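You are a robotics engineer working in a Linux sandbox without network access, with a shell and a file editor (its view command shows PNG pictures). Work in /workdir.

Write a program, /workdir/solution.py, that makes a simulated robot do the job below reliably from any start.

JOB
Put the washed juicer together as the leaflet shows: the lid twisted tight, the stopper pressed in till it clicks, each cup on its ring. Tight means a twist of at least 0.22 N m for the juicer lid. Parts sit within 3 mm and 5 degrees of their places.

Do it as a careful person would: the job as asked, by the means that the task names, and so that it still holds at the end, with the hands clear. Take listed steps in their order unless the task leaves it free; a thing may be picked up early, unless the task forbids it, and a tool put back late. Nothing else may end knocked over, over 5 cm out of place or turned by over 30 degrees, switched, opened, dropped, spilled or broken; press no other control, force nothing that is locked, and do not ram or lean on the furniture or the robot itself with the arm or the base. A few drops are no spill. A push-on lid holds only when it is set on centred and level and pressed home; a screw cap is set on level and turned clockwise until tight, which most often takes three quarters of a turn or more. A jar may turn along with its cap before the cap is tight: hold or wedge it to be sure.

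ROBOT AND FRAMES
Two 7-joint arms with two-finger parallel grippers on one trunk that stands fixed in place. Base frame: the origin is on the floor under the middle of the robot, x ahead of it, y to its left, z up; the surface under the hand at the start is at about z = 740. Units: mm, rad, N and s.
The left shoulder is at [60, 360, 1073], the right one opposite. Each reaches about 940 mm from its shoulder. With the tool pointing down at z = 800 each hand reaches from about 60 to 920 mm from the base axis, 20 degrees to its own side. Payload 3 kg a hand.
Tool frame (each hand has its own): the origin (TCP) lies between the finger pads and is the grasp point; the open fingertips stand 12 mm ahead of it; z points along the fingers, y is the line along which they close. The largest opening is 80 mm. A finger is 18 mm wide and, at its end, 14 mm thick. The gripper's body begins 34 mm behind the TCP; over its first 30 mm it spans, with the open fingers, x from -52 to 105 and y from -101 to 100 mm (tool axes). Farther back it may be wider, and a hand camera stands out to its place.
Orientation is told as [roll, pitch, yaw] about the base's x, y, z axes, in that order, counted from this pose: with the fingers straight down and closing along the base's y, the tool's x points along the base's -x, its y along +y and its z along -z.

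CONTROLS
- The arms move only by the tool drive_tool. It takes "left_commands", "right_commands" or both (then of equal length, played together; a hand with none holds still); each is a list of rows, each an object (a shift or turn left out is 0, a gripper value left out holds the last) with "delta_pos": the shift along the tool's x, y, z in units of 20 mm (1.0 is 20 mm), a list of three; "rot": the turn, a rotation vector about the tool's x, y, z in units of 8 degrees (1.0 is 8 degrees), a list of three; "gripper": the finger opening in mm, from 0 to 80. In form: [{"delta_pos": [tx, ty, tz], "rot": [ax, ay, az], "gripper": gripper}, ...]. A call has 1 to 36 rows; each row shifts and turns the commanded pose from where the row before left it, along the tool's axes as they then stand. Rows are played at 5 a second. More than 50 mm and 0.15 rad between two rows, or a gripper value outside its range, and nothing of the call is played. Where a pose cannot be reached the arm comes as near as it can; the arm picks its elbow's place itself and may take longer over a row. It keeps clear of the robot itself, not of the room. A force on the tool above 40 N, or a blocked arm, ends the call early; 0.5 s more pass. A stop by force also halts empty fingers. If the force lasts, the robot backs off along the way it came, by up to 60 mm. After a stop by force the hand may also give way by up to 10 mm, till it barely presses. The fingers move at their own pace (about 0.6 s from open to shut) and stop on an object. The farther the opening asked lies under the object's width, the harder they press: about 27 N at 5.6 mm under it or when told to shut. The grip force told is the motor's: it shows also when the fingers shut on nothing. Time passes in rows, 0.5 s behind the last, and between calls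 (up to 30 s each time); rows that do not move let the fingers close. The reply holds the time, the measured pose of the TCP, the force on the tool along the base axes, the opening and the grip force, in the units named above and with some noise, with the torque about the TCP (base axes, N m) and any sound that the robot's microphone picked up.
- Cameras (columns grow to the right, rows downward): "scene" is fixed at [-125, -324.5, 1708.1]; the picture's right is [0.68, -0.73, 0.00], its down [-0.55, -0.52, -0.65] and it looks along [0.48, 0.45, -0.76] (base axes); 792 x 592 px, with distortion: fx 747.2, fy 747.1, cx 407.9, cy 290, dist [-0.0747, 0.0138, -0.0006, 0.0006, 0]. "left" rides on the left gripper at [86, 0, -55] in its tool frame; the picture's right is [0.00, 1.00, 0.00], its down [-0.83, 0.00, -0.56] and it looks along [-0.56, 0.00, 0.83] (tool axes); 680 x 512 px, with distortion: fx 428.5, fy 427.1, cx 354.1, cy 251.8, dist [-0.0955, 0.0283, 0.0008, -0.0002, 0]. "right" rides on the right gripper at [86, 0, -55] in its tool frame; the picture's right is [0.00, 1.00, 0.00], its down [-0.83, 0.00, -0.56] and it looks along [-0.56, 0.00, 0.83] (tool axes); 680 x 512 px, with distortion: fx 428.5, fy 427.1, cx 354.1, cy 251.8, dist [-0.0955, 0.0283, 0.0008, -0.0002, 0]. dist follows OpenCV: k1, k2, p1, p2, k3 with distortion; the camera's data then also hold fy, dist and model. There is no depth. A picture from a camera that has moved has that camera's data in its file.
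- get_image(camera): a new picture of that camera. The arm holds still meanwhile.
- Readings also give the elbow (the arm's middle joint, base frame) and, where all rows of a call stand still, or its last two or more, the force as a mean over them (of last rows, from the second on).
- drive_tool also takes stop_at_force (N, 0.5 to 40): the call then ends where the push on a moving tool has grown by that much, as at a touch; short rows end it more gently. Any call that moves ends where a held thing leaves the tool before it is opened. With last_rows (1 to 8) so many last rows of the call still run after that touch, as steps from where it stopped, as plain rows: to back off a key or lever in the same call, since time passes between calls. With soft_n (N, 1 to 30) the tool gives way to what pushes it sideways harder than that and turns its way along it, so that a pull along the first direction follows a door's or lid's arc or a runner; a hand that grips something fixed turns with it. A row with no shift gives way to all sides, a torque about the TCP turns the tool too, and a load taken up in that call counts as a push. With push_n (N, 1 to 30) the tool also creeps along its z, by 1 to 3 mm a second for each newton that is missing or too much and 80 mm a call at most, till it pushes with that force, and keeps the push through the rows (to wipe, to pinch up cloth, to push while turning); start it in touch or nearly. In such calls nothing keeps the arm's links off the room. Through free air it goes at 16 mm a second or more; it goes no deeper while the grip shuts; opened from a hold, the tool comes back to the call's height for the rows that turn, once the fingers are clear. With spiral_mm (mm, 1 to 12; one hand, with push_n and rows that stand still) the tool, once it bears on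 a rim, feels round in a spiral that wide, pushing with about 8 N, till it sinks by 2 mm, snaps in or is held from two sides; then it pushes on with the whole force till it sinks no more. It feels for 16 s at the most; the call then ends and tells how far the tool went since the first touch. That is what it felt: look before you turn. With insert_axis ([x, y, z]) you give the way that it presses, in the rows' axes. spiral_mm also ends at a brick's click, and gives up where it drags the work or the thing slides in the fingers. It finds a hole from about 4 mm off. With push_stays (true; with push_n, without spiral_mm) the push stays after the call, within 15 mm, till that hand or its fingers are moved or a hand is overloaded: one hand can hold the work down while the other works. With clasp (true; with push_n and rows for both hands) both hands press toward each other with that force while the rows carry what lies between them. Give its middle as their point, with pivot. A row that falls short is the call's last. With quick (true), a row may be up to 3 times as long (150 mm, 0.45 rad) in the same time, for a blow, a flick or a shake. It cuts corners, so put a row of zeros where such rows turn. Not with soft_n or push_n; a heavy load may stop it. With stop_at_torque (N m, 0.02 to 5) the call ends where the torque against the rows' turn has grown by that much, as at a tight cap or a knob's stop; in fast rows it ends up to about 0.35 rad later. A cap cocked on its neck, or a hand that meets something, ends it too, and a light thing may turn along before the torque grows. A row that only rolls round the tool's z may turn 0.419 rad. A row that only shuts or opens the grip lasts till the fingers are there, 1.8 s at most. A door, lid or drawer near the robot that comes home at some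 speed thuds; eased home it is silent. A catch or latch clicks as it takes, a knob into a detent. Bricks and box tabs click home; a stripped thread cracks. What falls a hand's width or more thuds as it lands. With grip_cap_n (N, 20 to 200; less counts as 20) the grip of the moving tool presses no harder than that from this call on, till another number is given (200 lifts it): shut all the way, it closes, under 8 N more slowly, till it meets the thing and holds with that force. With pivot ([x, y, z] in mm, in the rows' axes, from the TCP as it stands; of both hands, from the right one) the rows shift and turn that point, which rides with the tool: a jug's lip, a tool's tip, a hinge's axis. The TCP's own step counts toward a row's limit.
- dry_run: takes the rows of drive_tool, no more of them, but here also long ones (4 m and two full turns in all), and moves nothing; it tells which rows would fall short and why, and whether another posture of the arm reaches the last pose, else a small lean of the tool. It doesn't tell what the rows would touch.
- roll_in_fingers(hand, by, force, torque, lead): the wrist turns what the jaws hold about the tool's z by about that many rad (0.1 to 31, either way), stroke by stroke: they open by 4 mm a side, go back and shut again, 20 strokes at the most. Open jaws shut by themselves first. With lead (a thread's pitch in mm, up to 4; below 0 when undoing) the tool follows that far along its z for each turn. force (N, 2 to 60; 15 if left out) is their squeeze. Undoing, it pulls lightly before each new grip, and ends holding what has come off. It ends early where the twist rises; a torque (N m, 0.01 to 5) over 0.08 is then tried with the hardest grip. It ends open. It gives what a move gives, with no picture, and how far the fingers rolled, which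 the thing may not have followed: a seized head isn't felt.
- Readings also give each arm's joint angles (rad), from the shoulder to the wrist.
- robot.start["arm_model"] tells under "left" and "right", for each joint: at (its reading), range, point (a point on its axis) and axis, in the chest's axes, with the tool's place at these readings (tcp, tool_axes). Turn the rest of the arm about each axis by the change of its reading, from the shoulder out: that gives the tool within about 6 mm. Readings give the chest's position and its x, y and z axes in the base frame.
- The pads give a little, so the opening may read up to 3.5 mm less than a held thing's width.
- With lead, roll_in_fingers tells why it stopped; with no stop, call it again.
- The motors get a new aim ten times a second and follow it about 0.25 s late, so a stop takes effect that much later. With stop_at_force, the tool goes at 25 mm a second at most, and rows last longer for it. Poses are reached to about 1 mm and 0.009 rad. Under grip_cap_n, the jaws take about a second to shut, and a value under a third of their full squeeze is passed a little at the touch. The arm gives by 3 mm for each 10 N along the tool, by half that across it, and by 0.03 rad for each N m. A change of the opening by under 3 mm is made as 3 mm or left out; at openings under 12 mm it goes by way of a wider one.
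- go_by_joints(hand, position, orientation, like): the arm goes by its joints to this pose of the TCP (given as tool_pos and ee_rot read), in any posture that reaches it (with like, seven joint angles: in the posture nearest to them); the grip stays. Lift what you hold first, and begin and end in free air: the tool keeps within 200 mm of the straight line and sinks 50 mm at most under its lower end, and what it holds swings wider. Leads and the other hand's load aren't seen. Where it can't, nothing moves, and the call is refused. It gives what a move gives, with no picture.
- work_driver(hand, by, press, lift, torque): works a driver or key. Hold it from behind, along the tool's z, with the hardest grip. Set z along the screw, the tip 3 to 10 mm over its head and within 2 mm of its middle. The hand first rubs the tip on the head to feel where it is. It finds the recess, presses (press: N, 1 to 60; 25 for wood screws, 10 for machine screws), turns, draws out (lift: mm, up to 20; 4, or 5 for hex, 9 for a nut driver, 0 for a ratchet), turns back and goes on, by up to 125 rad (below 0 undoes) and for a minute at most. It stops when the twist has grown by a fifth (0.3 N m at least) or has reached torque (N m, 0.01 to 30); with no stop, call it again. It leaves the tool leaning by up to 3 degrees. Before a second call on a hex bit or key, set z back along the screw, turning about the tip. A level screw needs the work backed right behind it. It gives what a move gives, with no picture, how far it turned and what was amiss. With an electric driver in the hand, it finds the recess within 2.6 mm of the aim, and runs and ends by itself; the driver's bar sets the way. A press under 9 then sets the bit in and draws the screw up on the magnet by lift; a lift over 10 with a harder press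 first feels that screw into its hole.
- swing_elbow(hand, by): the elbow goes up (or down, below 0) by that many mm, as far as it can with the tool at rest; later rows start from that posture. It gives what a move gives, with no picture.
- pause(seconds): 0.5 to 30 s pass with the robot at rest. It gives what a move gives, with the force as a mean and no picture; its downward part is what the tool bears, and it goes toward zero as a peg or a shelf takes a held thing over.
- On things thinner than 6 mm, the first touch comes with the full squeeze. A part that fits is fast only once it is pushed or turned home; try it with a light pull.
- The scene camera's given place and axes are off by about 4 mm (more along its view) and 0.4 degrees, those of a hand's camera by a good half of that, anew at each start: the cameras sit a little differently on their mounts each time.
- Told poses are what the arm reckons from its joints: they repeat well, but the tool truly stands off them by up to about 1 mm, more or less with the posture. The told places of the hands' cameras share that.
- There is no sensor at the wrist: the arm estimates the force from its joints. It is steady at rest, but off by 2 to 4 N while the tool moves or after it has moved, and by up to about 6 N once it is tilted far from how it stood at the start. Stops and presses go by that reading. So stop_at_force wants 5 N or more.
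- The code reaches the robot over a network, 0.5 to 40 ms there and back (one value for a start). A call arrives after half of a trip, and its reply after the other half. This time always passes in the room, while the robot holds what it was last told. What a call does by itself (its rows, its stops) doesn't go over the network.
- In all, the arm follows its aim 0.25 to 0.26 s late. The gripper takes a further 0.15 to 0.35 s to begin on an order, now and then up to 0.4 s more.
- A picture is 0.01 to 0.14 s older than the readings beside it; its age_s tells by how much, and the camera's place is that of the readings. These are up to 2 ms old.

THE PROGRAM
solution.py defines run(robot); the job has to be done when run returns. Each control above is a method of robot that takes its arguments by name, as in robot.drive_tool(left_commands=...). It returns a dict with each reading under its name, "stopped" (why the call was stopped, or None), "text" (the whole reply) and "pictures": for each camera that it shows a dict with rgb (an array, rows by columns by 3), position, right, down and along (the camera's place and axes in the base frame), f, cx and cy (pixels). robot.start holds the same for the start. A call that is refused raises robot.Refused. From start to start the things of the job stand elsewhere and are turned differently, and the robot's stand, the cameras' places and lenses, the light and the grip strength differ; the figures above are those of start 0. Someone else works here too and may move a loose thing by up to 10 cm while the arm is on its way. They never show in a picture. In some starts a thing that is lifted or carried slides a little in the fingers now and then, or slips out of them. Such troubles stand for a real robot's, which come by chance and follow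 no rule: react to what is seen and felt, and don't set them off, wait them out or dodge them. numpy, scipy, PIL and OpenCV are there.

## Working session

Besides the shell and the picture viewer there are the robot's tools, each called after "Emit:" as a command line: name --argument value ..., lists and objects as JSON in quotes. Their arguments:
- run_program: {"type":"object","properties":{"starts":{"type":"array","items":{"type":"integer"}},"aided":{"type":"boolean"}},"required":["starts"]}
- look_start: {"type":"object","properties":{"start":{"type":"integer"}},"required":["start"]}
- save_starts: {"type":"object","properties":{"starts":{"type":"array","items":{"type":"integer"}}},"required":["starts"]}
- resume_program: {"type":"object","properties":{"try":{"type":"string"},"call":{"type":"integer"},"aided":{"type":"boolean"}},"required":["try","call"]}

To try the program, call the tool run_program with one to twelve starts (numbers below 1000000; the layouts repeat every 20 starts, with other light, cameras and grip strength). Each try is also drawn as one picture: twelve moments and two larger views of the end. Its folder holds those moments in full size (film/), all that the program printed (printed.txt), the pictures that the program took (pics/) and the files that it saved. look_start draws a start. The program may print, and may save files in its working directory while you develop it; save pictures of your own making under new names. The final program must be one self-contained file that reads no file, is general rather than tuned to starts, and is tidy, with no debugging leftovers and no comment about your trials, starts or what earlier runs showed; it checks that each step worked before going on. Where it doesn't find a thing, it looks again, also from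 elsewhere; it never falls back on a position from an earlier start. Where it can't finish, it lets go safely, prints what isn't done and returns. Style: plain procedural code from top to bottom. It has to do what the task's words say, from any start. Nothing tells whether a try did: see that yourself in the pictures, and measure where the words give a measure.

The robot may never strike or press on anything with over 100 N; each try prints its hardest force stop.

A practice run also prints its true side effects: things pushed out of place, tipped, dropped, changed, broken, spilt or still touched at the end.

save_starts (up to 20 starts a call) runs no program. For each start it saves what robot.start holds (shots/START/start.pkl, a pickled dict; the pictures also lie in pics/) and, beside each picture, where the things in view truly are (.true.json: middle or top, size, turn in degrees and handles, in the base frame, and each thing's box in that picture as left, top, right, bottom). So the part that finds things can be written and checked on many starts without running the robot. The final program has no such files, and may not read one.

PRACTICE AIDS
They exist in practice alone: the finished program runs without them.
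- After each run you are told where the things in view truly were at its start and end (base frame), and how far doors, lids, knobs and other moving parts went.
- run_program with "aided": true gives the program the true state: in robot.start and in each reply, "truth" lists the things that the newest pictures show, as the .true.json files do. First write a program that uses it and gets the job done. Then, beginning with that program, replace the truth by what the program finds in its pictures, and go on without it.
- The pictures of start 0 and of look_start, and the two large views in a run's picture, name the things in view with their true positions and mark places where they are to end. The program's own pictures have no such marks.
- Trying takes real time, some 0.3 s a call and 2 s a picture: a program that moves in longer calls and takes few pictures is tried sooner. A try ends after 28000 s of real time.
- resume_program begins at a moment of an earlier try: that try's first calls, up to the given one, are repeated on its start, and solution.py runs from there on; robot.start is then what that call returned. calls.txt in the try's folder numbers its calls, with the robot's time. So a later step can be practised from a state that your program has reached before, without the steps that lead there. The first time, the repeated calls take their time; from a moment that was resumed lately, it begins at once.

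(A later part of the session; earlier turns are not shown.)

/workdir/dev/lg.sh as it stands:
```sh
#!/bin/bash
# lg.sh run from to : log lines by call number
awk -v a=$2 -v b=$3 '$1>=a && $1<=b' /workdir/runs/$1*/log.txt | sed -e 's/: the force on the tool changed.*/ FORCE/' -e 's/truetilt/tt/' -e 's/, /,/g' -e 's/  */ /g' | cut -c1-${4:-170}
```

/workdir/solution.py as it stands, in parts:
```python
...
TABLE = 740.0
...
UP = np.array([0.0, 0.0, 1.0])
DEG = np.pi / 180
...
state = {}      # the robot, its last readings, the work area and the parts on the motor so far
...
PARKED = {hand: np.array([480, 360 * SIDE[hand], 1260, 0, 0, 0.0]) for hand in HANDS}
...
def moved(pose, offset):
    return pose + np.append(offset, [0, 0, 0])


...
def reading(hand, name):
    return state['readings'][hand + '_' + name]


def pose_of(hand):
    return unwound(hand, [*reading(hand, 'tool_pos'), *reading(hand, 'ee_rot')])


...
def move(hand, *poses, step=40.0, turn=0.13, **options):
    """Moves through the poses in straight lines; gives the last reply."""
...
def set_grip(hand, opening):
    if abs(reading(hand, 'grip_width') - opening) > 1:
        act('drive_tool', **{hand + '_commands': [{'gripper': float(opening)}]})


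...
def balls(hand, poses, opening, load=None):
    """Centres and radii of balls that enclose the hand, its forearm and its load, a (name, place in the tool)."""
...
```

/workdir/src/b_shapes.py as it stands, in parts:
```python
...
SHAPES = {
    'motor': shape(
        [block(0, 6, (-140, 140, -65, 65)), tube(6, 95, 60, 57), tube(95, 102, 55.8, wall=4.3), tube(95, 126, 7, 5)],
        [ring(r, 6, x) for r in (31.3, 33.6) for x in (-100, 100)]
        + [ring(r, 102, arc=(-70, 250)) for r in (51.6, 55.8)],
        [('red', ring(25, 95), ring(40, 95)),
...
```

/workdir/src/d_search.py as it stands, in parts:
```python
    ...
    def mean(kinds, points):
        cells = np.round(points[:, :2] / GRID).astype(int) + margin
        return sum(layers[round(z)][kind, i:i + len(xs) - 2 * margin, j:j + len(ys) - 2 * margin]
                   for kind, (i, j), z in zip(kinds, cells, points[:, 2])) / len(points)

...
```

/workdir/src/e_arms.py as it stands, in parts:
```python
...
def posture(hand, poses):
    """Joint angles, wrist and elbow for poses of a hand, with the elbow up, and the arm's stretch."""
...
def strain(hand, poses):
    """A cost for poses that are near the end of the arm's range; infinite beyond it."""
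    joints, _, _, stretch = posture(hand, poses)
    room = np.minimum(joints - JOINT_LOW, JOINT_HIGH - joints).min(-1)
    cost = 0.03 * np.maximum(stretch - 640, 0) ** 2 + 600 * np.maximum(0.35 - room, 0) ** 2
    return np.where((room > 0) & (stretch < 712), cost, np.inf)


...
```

View /workdir/pics/a.png

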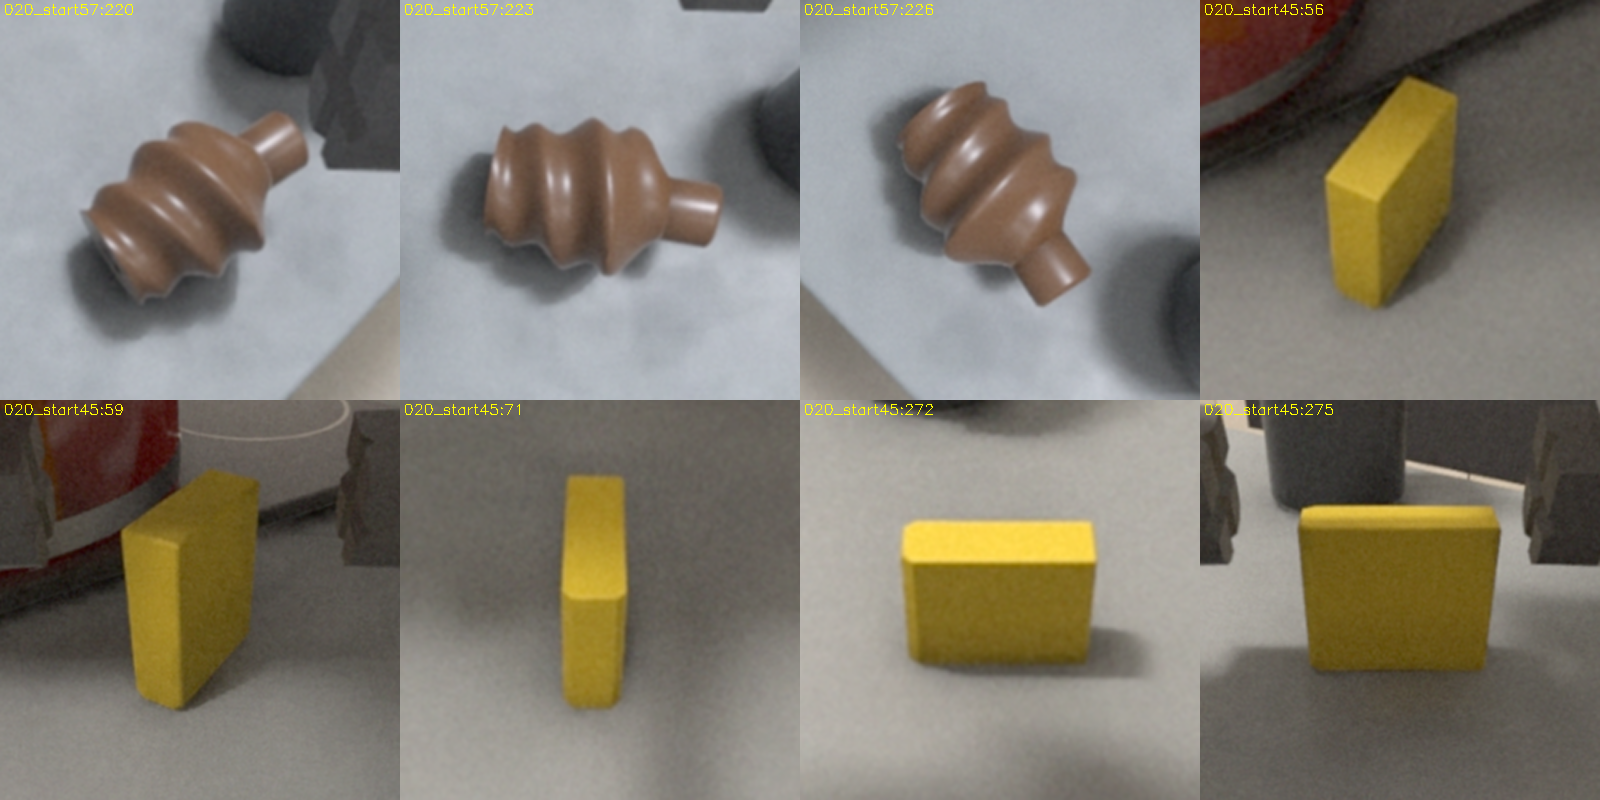

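```bash
cd /workdir; dev/lg.sh 020_start52 108 116 210 | grep -v travel; echo; dev/lg.sh 020_start40 88 91 130; echo; dev/lg.sh 020_start42 150 158 150| grep -v travel; echo;  dev/lg.sh 020_start42 224 226 150; dev/lg.sh 020_start42 236 238 150 | grep search; dev/lg.sh 020_start40 406 420 150 | grep -E 'fit|search'
```

```text
 108 154.9 . l 1 [491.9,-86.3,757.9] [0.1,-0.3,-15.2] F [0.7,-1.6,-1.5] Tz 0.06 w 54.4 0.1 j3 0.424 
 109 155.7 . l 1 [492.0,-86.4,758.1] [0.3,0.2,-15.2] F [0.3,-1.0,-1.2] Tz 0.04 w 54.4 0.0 j3 0.429 
 110 157.2 . l 2 [492.1,-86.3,758.0] [0.3,0.2,-15.2] F [0.3,-0.8,-0.8] Tz 0.04 w 28.1 23.4 j3 0.429 stopped in row 2 (left hand): the held thing left the tool; the commanded pose is now the measured one
 111 158.3 . l 3 [491.9,-86.5,787.6] [0.3,0.2,-15.2] F [1.0,1.4,-2.7] Tz -0.06 w 33.3 4.5 j3 0.459 
 113 161.5 . l 13 [741.1,108.1,918.4] [-0.4,0.2,-0.2] F [0.5,0.2,0.0] Tz -0.04 w 33.3 4.7 j3 0.408 
 113 161.5 line_up left seal
 114 161.5 fit seal q 0.35 moved [-0.8,0.5,-2.4] yaw 0.0 tilt 0.9 ERR [-0.5,0.4,1.0] yaw 0.0 tt 0 age 0
 114 161.5 fit motor q 0.62 moved [-0.4,-0.2,1.1] yaw 0.0 tilt 0.0 ERR [-0.1,-0.7,1.1] yaw -0.2 tt 0 age 0
 115 162.8 . l 1 [741.7,106.4,920.6] [0.5,-0.6,-0.2] F [1.3,1.5,-1.8] Tz -0.05 w 33.3 4.8 j3 0.4 
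 116 163.5 . l 1 [741.0,105.0,920.6] [0.5,-0.6,-0.2] F [1.4,1.7,-1.9] Tz 0.02 w 33.3 4.8 j3 0.4 

 88 127.1 . l 2 [557.1,484.8,757.5] [-0.3,0.4,0.4] F [1.0,-0.2,-0.1] Tz 0.0 w 32.2 0.5 j3 0.049 stopped in row 2 (left hand): the 
 90 130.2 . l 3 [557.0,485.2,788.2] [-0.3,0.2,-0.1] F [-0.2,0.2,-1.3] Tz 0.08 w 33.6 4.4 j3 0.059 
 90 130.2 travel left

 150 207.7 . l 4 [682.7,104.4,930.9] [-0.2,-1.1,-29.5] F [0.1,1.5,1.5] Tz -0.07 w 14.3 0.1 j3 0.826 
 150 207.7 check_seated left bowl
 151 207.7 fit motor q 0.25 moved [0.8,-0.1,1.0] yaw 0.2 tilt 0.0 ERR [2.1,-0.4,1.0] yaw 0.2 tt 0 age 0
 151 207.7 fit bowl q 0.42 moved [0.5,-0.4,-0.6] yaw -1.2 tilt 1.0 ERR [2.2,-0.7,-0.7] yaw -0.2 tt 0 age 0
 151 207.7 ===== put_on seal cpu 133
 151 207.7 take seal ('left',0,0,0)
 151 207.7 reach_for seal left
 152 209.8 . l 1 [682.6,104.4,930.7] [-0.2,-1.0,-29.5] F [0.0,1.5,1.4] Tz -0.06 w 54.3 0.0 j3 0.826 
 154 216.2 . l 29 [775.3,48.7,833.8] [0.0,-0.1,-209.9] F [-2.0,1.7,1.3] Tz 0.06 w 54.3 0.0 j3 1.031 
 155 216.2 fit seal q 0.84 moved [-1.0,1.4,-0.3] yaw 0.0 tilt 0.0 ERR [-1.4,0.5,-0.3] yaw 0.0 tt 0 age 0
 156 218.2 . l 3 [775.5,52.3,802.6] [0.0,0.0,-209.9] F [-1.1,2.6,2.4] Tz 0.05 w 54.3 0.1 j3 1.004 
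 157 220.7 . l 9 [774.9,52.0,761.9] [0.0,-0.2,-209.9] F [-0.4,0.6,2.1] Tz 0.03 w 54.3 0.0 j3 0.965 stopped in row 9 (left hand) FORCE
 157 220.7 !!! reach_for something is in the way to the seal
 157 220.7 !!! take something is in the way to the seal
 157 220.7 recover
 158 223.6 . l 5 [774.5,51.8,821.7] [0.0,-0.1,-209.9] F [-0.7,1.2,1.1] Tz -0.05 w 54.3 0.0 j3 0.988 
 158 223.6 take seal ('left',0,0,0)
 158 223.6 reach_for seal left

 224 308.0 . l 3 [549.8,446.5,853.3] [-0.2,0.0,-30.2] F [-0.6,1.7,2.1] Tz 0.07 w 23.8 0.1 j3 0.595 
 225 310.3 . l 9 [549.1,445.5,808.4] [0.3,0.0,-30.2] F [-1.6,1.7,2.0] Tz 0.16 w 23.8 0.0 j3 0.482 
 226 310.3 fit strainer q 0.02 moved [0.9,-0.7,0.1] yaw 0.0 tilt 0.0 ERR [-73.6,62.1,-0.2] yaw 0.0 tt 0 age 0
 226 310.3 !!! reach_for the strainer is not where it was
 226 310.3 !!! take the strainer is not where it was
 226 310.3 recover
 237 322.5 search strainer q 0.78 [605.4,350.2] ERR [0.4,0.2,0.4] yaw 0.0 tt 0 age 0
 408 564.0 fit pulp cup q 0.02 moved [4.3,-0.2,-0.1] yaw 0.0 tilt 0.0 ERR [-51.5,28.8,-0.1] yaw 0.0 tt 0 age 0
 418 574.8 search pulp cup q 0.76 [533.1,-269.7] ERR [0.1,0.3,0.2] yaw 0.0 tt 0 age 0
```

```bash
cd /workdir; for r in runs/020* runs/017*; do grep -A14 'take seal' $r/log.txt | grep -E ' \. [lr] 2 ' | grep -v ' w 5[34]' | sed -e 's/.* w / w /' | cut -c1-100; done; echo; for r in runs/020_start4[0245] ; do n=$(grep '===== tighten' $r/log.txt | awk '{print $1}'); awk -v n=$n '$1>n && $1<n+24' $r/log.txt | grep -E ' \. [lr] ' | sed -e 's/, /,/g' | awk '{printf "%s/%s ", $7, $11}' | sed -e 's/\[[^,]*,[^,]*,//g' -e 's/\]//g'; echo; done
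```

```text
 w 32.2 0.5 j3 0.049 stopped in row 2 (left hand): the held thing left the tool; the commanded pose 
 w 33.9 4.1 j3 0.939 
 w 28.4 21.0 j3 0.274 stopped in row 2 (left hand): the held thing left the tool; the commanded pose
 w 33.8 3.3 j3 0.318 
 w 28.1 23.4 j3 0.429 stopped in row 2 (left hand): the held thing left the tool; the commanded pose
 w 33.8 4.0 j3 0.452 hardest press of base, trunk or arm so far: 40 N | stops so far: 4
 w 33.7 5.3 j3 0.284 hardest press of base, trunk or arm so far: 40 N | stops so far: 5
 w 32.2 0.0 j3 0.438 stopped in row 2 (left hand): the held thing left the tool; the commanded pose 
 w 33.3 5.6 j3 0.333 
 w 32.7 1.6 j3 0.414 stopped in row 2 (left hand): the held thing left the tool; the commanded pose 

0.4/-0.12 70.1/0.01 70.1/0.09 70.1/0.26 70.1/0.28 16.1/0.14 -37.6/0.06 -91.0/0.24 -113.5/0.23 -113.6/0.43 -113.8/1.01 -110.5/0.17 -110.5/0.19 -110.5/0.14 -110.5/0.16 -6.2/0.1 -6.0/0.15 
1.5/-0.13 219.8/-0.15 220.3/-0.08 219.8/-0.01 219.8/-0.05 220.3/0.02 220.3/0.02 166.3/0.02 112.9/-0.07 59.1/0.27 37.4/0.05 36.8/0.12 36.6/0.5 36.4/0.77 39.2/0.0 39.5/-0.04 39.5/0.0 39.5/0.0 
-1.7/0.01 220.0/-0.05 220.0/0.05 220.0/-0.04 220.0/-0.04 220.0/-0.01 220.1/0.01 166.1/0.13 112.6/0.08 58.9/0.09 36.0/0.07 35.3/0.1 35.2/0.29 35.0/0.92 38.0/0.03 38.0/0.05 38.0/-0.08 0.3/-0.01 
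0.7/-0.15 210.4/-0.02 209.8/0.0 209.8/0.11 209.8/0.1 210.4/0.02 210.4/0.06 156.8/-0.01 102.7/0.05 49.2/0.24 26.0/-0.1 26.0/0.13 25.9/0.69 25.4/0.78 27.9/-0.25 28.2/-0.16 28.2/-0.01 28.2/0.0 
```

```bash
cd /workdir; cat src/[a-e]_*.py > solution.py; cat >> solution.py <<'EOF'
def run(robot):
    state.update(robot=robot, readings=robot.start, area=(470, -470, 900), built=['motor'], failed=[], lost={}, snapped=False)
    move('right',PARKED['right']); h='right'
    for h,xy,yaw in (('left',(350,280),-90),):
      set_grip(h,36)
      for pitch in (0,-25,-30,-35,-40,-45,45,50,55,60,65,70):
        p=np.array([*xy,860,0,pitch*DEG,yaw*DEG]); move(h,p)
        c,r=balls(h,p[None],36); low=p[2]-(c[0,:,2]-r).min(); k=(c[0,:,2]-r).argmin()
        move(h,moved(p,(TABLE+low+12-860)*UP),step=15,stop_at_force=15)
        rep=move(h,moved(p,(TABLE+5-860)*UP),step=2,stop_at_force=8)
        a=abs(pitch)*DEG
        print(pitch,'touch %.1f model %.1f ball r%d corner %.1f'%(pose_of(h)[2]-TABLE,low,r[k],12*np.cos(a)+9*np.sin(a)),(pose_of(h)[4]/DEG).round(1),reading(h,'ft_force'),reading(h,'wrist_torque'),str(rep['stopped'])[:40])
        move(h,p)
EOF
```

```text
(no output)
```

Emit:
run_program --starts '[44]' --aided true

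```text
start 44: the program ran to its end; ended at 102 s after 50 calls; force stops 2, the hardest at 40 N; side effects: none; picture: runs/023_start44/film.png
truly, at the start (base frame, mm): juicer motor middle [557.0, 13.0, 803.0], turned -91.0 degrees; juicer bowl middle [644.0, 291.0, 765.0], turned -80.0 degrees; shaft seal middle [343.0, -13.0, 746.0], turned -55.0 degrees; sweeper cage middle [499.0, 254.0, 767.0], turned 69.0 degrees; juice strainer middle [479.0, 406.0, 772.0], turned 130.0 degrees; juicer auger middle [413.0, -139.0, 777.0], turned -95.0 degrees; feed hopper middle [624.0, -441.0, 762.0], turned -54.0 degrees; food pusher middle [415.0, -221.0, 784.0], turned -75.0 degrees; pulp gate middle [441.0, 125.0, 756.0], turned 94.0 degrees; juice cup middle [792.0, 436.0, 778.0], turned 165.0 degrees; pulp cup middle [450.0, -375.0, 778.0], turned 176.0 degrees; juicer lid middle [592.0, -271.0, 787.0], turned 84.0 degrees; spout stopper middle [595.0, -171.0, 752.0], turned 141.0 degrees; juicer leaflet middle [832.0, -55.0, 873.0], turned -78.0 degrees; stopper block middle [435.0, 0.0, 749.0], turned -90.0 degrees
truly, at the end (base frame, mm): juicer motor middle [557.0, 13.0, 803.0], turned -91.0 degrees; juicer bowl middle [644.0, 291.0, 765.0], turned -80.0 degrees; shaft seal middle [343.0, -13.0, 746.0], turned -55.0 degrees; sweeper cage middle [499.0, 254.0, 767.0], turned 69.0 degrees; juice strainer middle [479.0, 406.0, 772.0], turned 130.0 degrees; juicer auger middle [413.0, -139.0, 777.0], turned -95.0 degrees; feed hopper middle [624.0, -441.0, 762.0], turned -54.0 degrees; food pusher middle [415.0, -221.0, 784.0], turned -75.0 degrees; pulp gate middle [441.0, 125.0, 756.0], turned 94.0 degrees; juice cup middle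 [792.0, 436.0, 778.0], turned 165.0 degrees; pulp cup middle [450.0, -375.0, 778.0], turned 176.0 degrees; juicer lid middle [592.0, -271.0, 787.0], turned 84.0 degrees; spout stopper middle [595.0, -171.0, 752.0], turned 141.0 degrees; stopper block middle [435.0, 0.0, 749.0], turned -90.0 degrees
0 touch 12.2 model 12.0 ball r7 corner 12.0 0.0 [0.9, 0.0, -0.1] [-0.03, 0.07, 0.0] stopped in row 8 (left hand): the force 
-25 touch 114.1 model 12.8 ball r7 corner 14.7 -5.3 [0.0, 1.1, -0.6] [-0.13, -0.04, -0.03] stopped in row 4 (left hand): the arm wa
-30 touch 82.3 model 12.8 ball r7 corner 14.9 -12.7 [0.4, -1.7, 0.3] [0.22, -0.02, 0.02] stopped in row 9 (left hand): the arm wa
-35 touch 79.3 model 21.0 ball r23 corner 15.0 -12.0 [0.0, -1.0, -1.4] [-0.01, 0.0, -0.07] stopped in row 2 (left hand): the arm wa
-40 touch 22.4 model 30.5 ball r23 corner 15.0 -39.2 [-1.1, -2.2, 2.0] [0.31, -0.02, 0.13] stopped in row 12 (left hand): the force
-45 touch 32.1 model 40.0 ball r23 corner 14.8 -44.3 [0.1, -0.5, 0.6] [0.13, 0.09, 0.09] stopped in row 12 (left hand): the force
45 touch 15.1 model 12.7 ball r7 corner 14.8 45.1 [0.9, -2.7, 2.0] [0.07, -0.03, 0.01] stopped in row 7 (left hand): the force 
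50 touch 14.8 model 12.5 ball r7 corner 14.6 50.2 [0.5, -2.0, 1.6] [-0.09, -0.08, 0.05] stopped in row 7 (left hand): the force 
55 touch 16.7 model 16.7 ball r20 corner 14.3 54.9 [0.1, -0.5, -0.6] [-0.06, -0.05, -0.14] stopped in row 9 (left hand): the force 
60 touch 22.0 model 22.9 ball r20 corner 13.8 59.5 [1.4, -0.5, 2.5] [-0.17, -0.04, 0.05] stopped in row 9 (left hand): the force 
65 touch 27.9 model 29.1 ball r20 corner 13.2 64.7 [-0.4, -1.0, 0.8] [0.07, -0.09, -0.22] stopped in row 9 (left hand): the force 
70 touch 33.5 model 35.2 ball r20 corner 12.6 69.9 [-0.8, -3.7, 0.9] [0.01, -0.13, -0.09] stopped in row 9 (left hand): the force
```

View /workdir/runs/023_start44/film.png

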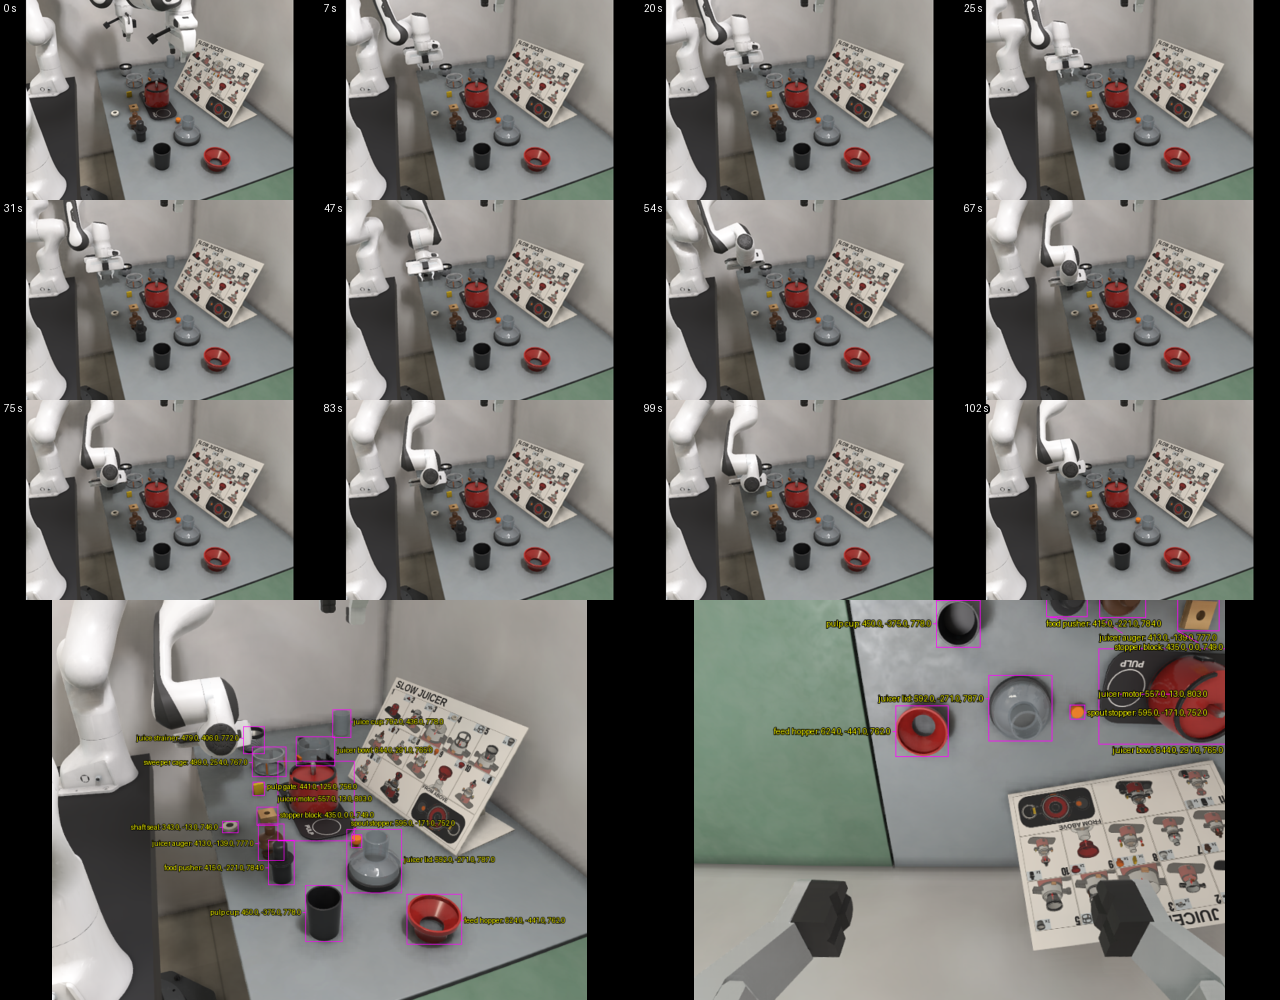

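```bash
cd /workdir/dev; cat > t13.py <<'EOF'
from rv import *
for pitch in (0,-10,-20,-25,-35,-45,45):
  for z in (860,770):
    p=np.array([350,280,z,0,pitch*DEG,-90*DEG]); P=posture('left',p); print(pitch,z,P[0].round(2),P[1].round(),P[2].round(),P[3].round(),strain('left',p[None]).round())
EOF
python t13.py
```

```text
0 860 [ 0.27 -0.24 -0.    3.04 -0.    0.35 -1.3 ] [ 265.  303. 1067.] [  64.  359. 1400.] 213.0 [inf]
0 770 [ 0.27  0.43  0.    2.44 -0.    0.27  1.84] [435. 257. 977.] [ 260.  305. 1325.] 401.0 [41.]
-10 860 [ 0.29 -0.24 -0.    3.04  0.52  0.34 -1.77] [ 264.  299. 1067.] [  64.  359. 1400.] 213.0 [inf]
-10 770 [ 0.43  0.28  0.    2.69  1.04  0.18 -3.07] [343. 230. 989.] [ 211.  290. 1354.] 323.0 [49.]
-20 860 [ 0.25 -0.23 -0.    3.    0.9   0.44 -2.16] [ 277.  305. 1071.] [  68.  358. 1399.] 224.0 [66.]
-20 770 [ 0.32  0.21  0.    2.81  1.56  0.33 -2.8 ] [321. 273. 993.] [ 200.  313. 1364.] 286.0 [12.]
-25 860 [ 0.2  -0.22 -0.    2.99  1.02  0.51 -2.31] [ 285.  314. 1073.] [  71.  358. 1399.] 229.0 [60.]
-25 770 [ 0.25  0.21  0.    2.81  1.57  0.42 -2.86] [326. 291. 993.] [ 202.  323. 1365.] 286.0 [12.]
-35 860 [ 0.08 -0.18 -0.    2.95  1.16  0.67 -2.53] [ 299.  340. 1071.] [  84.  358. 1399.] 240.0 [48.]
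-35 770 [ 0.12  0.23  0.    2.8   1.53  0.61 -2.95] [334. 328. 989.] [ 211.  342. 1362.] 288.0 [11.]
-45 860 [-0.04 -0.12 -0.    2.92  1.21  0.85 -2.68] [ 311.  371. 1062.] [ 105.  362. 1396.] 251.0 [37.]
-45 770 [-0.02  0.28  0.    2.78  1.47  0.79 -3.03] [340. 365. 978.] [ 226.  363. 1354.] 296.0 [7.]
45 860 [ 0.58  0.01  0.    2.74 -0.76  1.04 -0.38] [ 318.  191. 1064.] [ 132.  313. 1388.] 308.0 [3.]
45 770 [ 0.54  0.33  0.    2.66 -0.91  0.87 -0.17] [335. 195. 978.] [ 215.  267. 1345.] 335.0 [0.]
```

```bash
cd /workdir/dev; export OMP_NUM_THREADS=1 OPENBLAS_NUM_THREADS=1; cat > t13.py <<'EOF'
from rv import *
for name in list(SHAPES)[3:-1]:
    sk=SHAPES[name]['skin']; com=np.array([0,sk[:,2].mean()])
    h=cv2.convexHull(sk[:,[0,2]].astype(np.float32))[:,0]; h=cv2.approxPolyDP(h,0.5,True)[:,0]
    out=[]
    for a,b in zip(h,np.roll(h,-1,0)):
        L=np.linalg.norm(b-a); d=(b-a)/L; t=(com-a)@d; n=np.array([d[1],-d[0]]); n*=np.sign(n@(a-com))
        if n[0]>=-1e-3 and L>3 and -4<t<L+4: out.append('%.0f(len %.0f, margin %.0f)'%(np.degrees(np.arccos(-n[1])),L,min(t,L-t)))
    print(name,*out)
EOF
python t13.py
```

```text
hopper 180(len 89, margin 44) 0(len 57, margin 29) 67(len 40, margin 12)
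bowl 180(len 99, margin 49) 0(len 151, margin 49) 90(len 18, margin 6)
seal 180(len 35, margin 18) 0(len 24, margin 12) 90(len 8, margin 2)
gate 180(len 10, margin 5) 0(len 10, margin 5) 90(len 32, margin 16)
stopper 180(len 18, margin 9) 0(len 12, margin 6) 66(len 13, margin 2) 90(len 10, margin 3) 128(len 3, margin 1)
auger 180(len 22, margin 11) 0(len 39, margin 19) 74(len 31, margin 1) 90(len 18, margin 7) 123(len 31, margin 6)
cage 180(len 91, margin 45) 0(len 91, margin 45) 90(len 55, margin 27)
strainer 180(len 79, margin 39) 0(len 49, margin 24) 74(len 54, margin 25)
lid 113(len 64, margin 20) 180(len 49, margin 24) 0(len 107, margin 54)
pulp cup 180(len 59, margin 30) 0(len 54, margin 27) 88(len 76, margin 32)
pusher 180(len 22, margin 11) 0(len 38, margin 19) 84(len 53, margin 9) 108(len 35, margin 2)
juice cup 180(len 59, margin 30) 0(len 54, margin 27) 88(len 76, margin 32)
```

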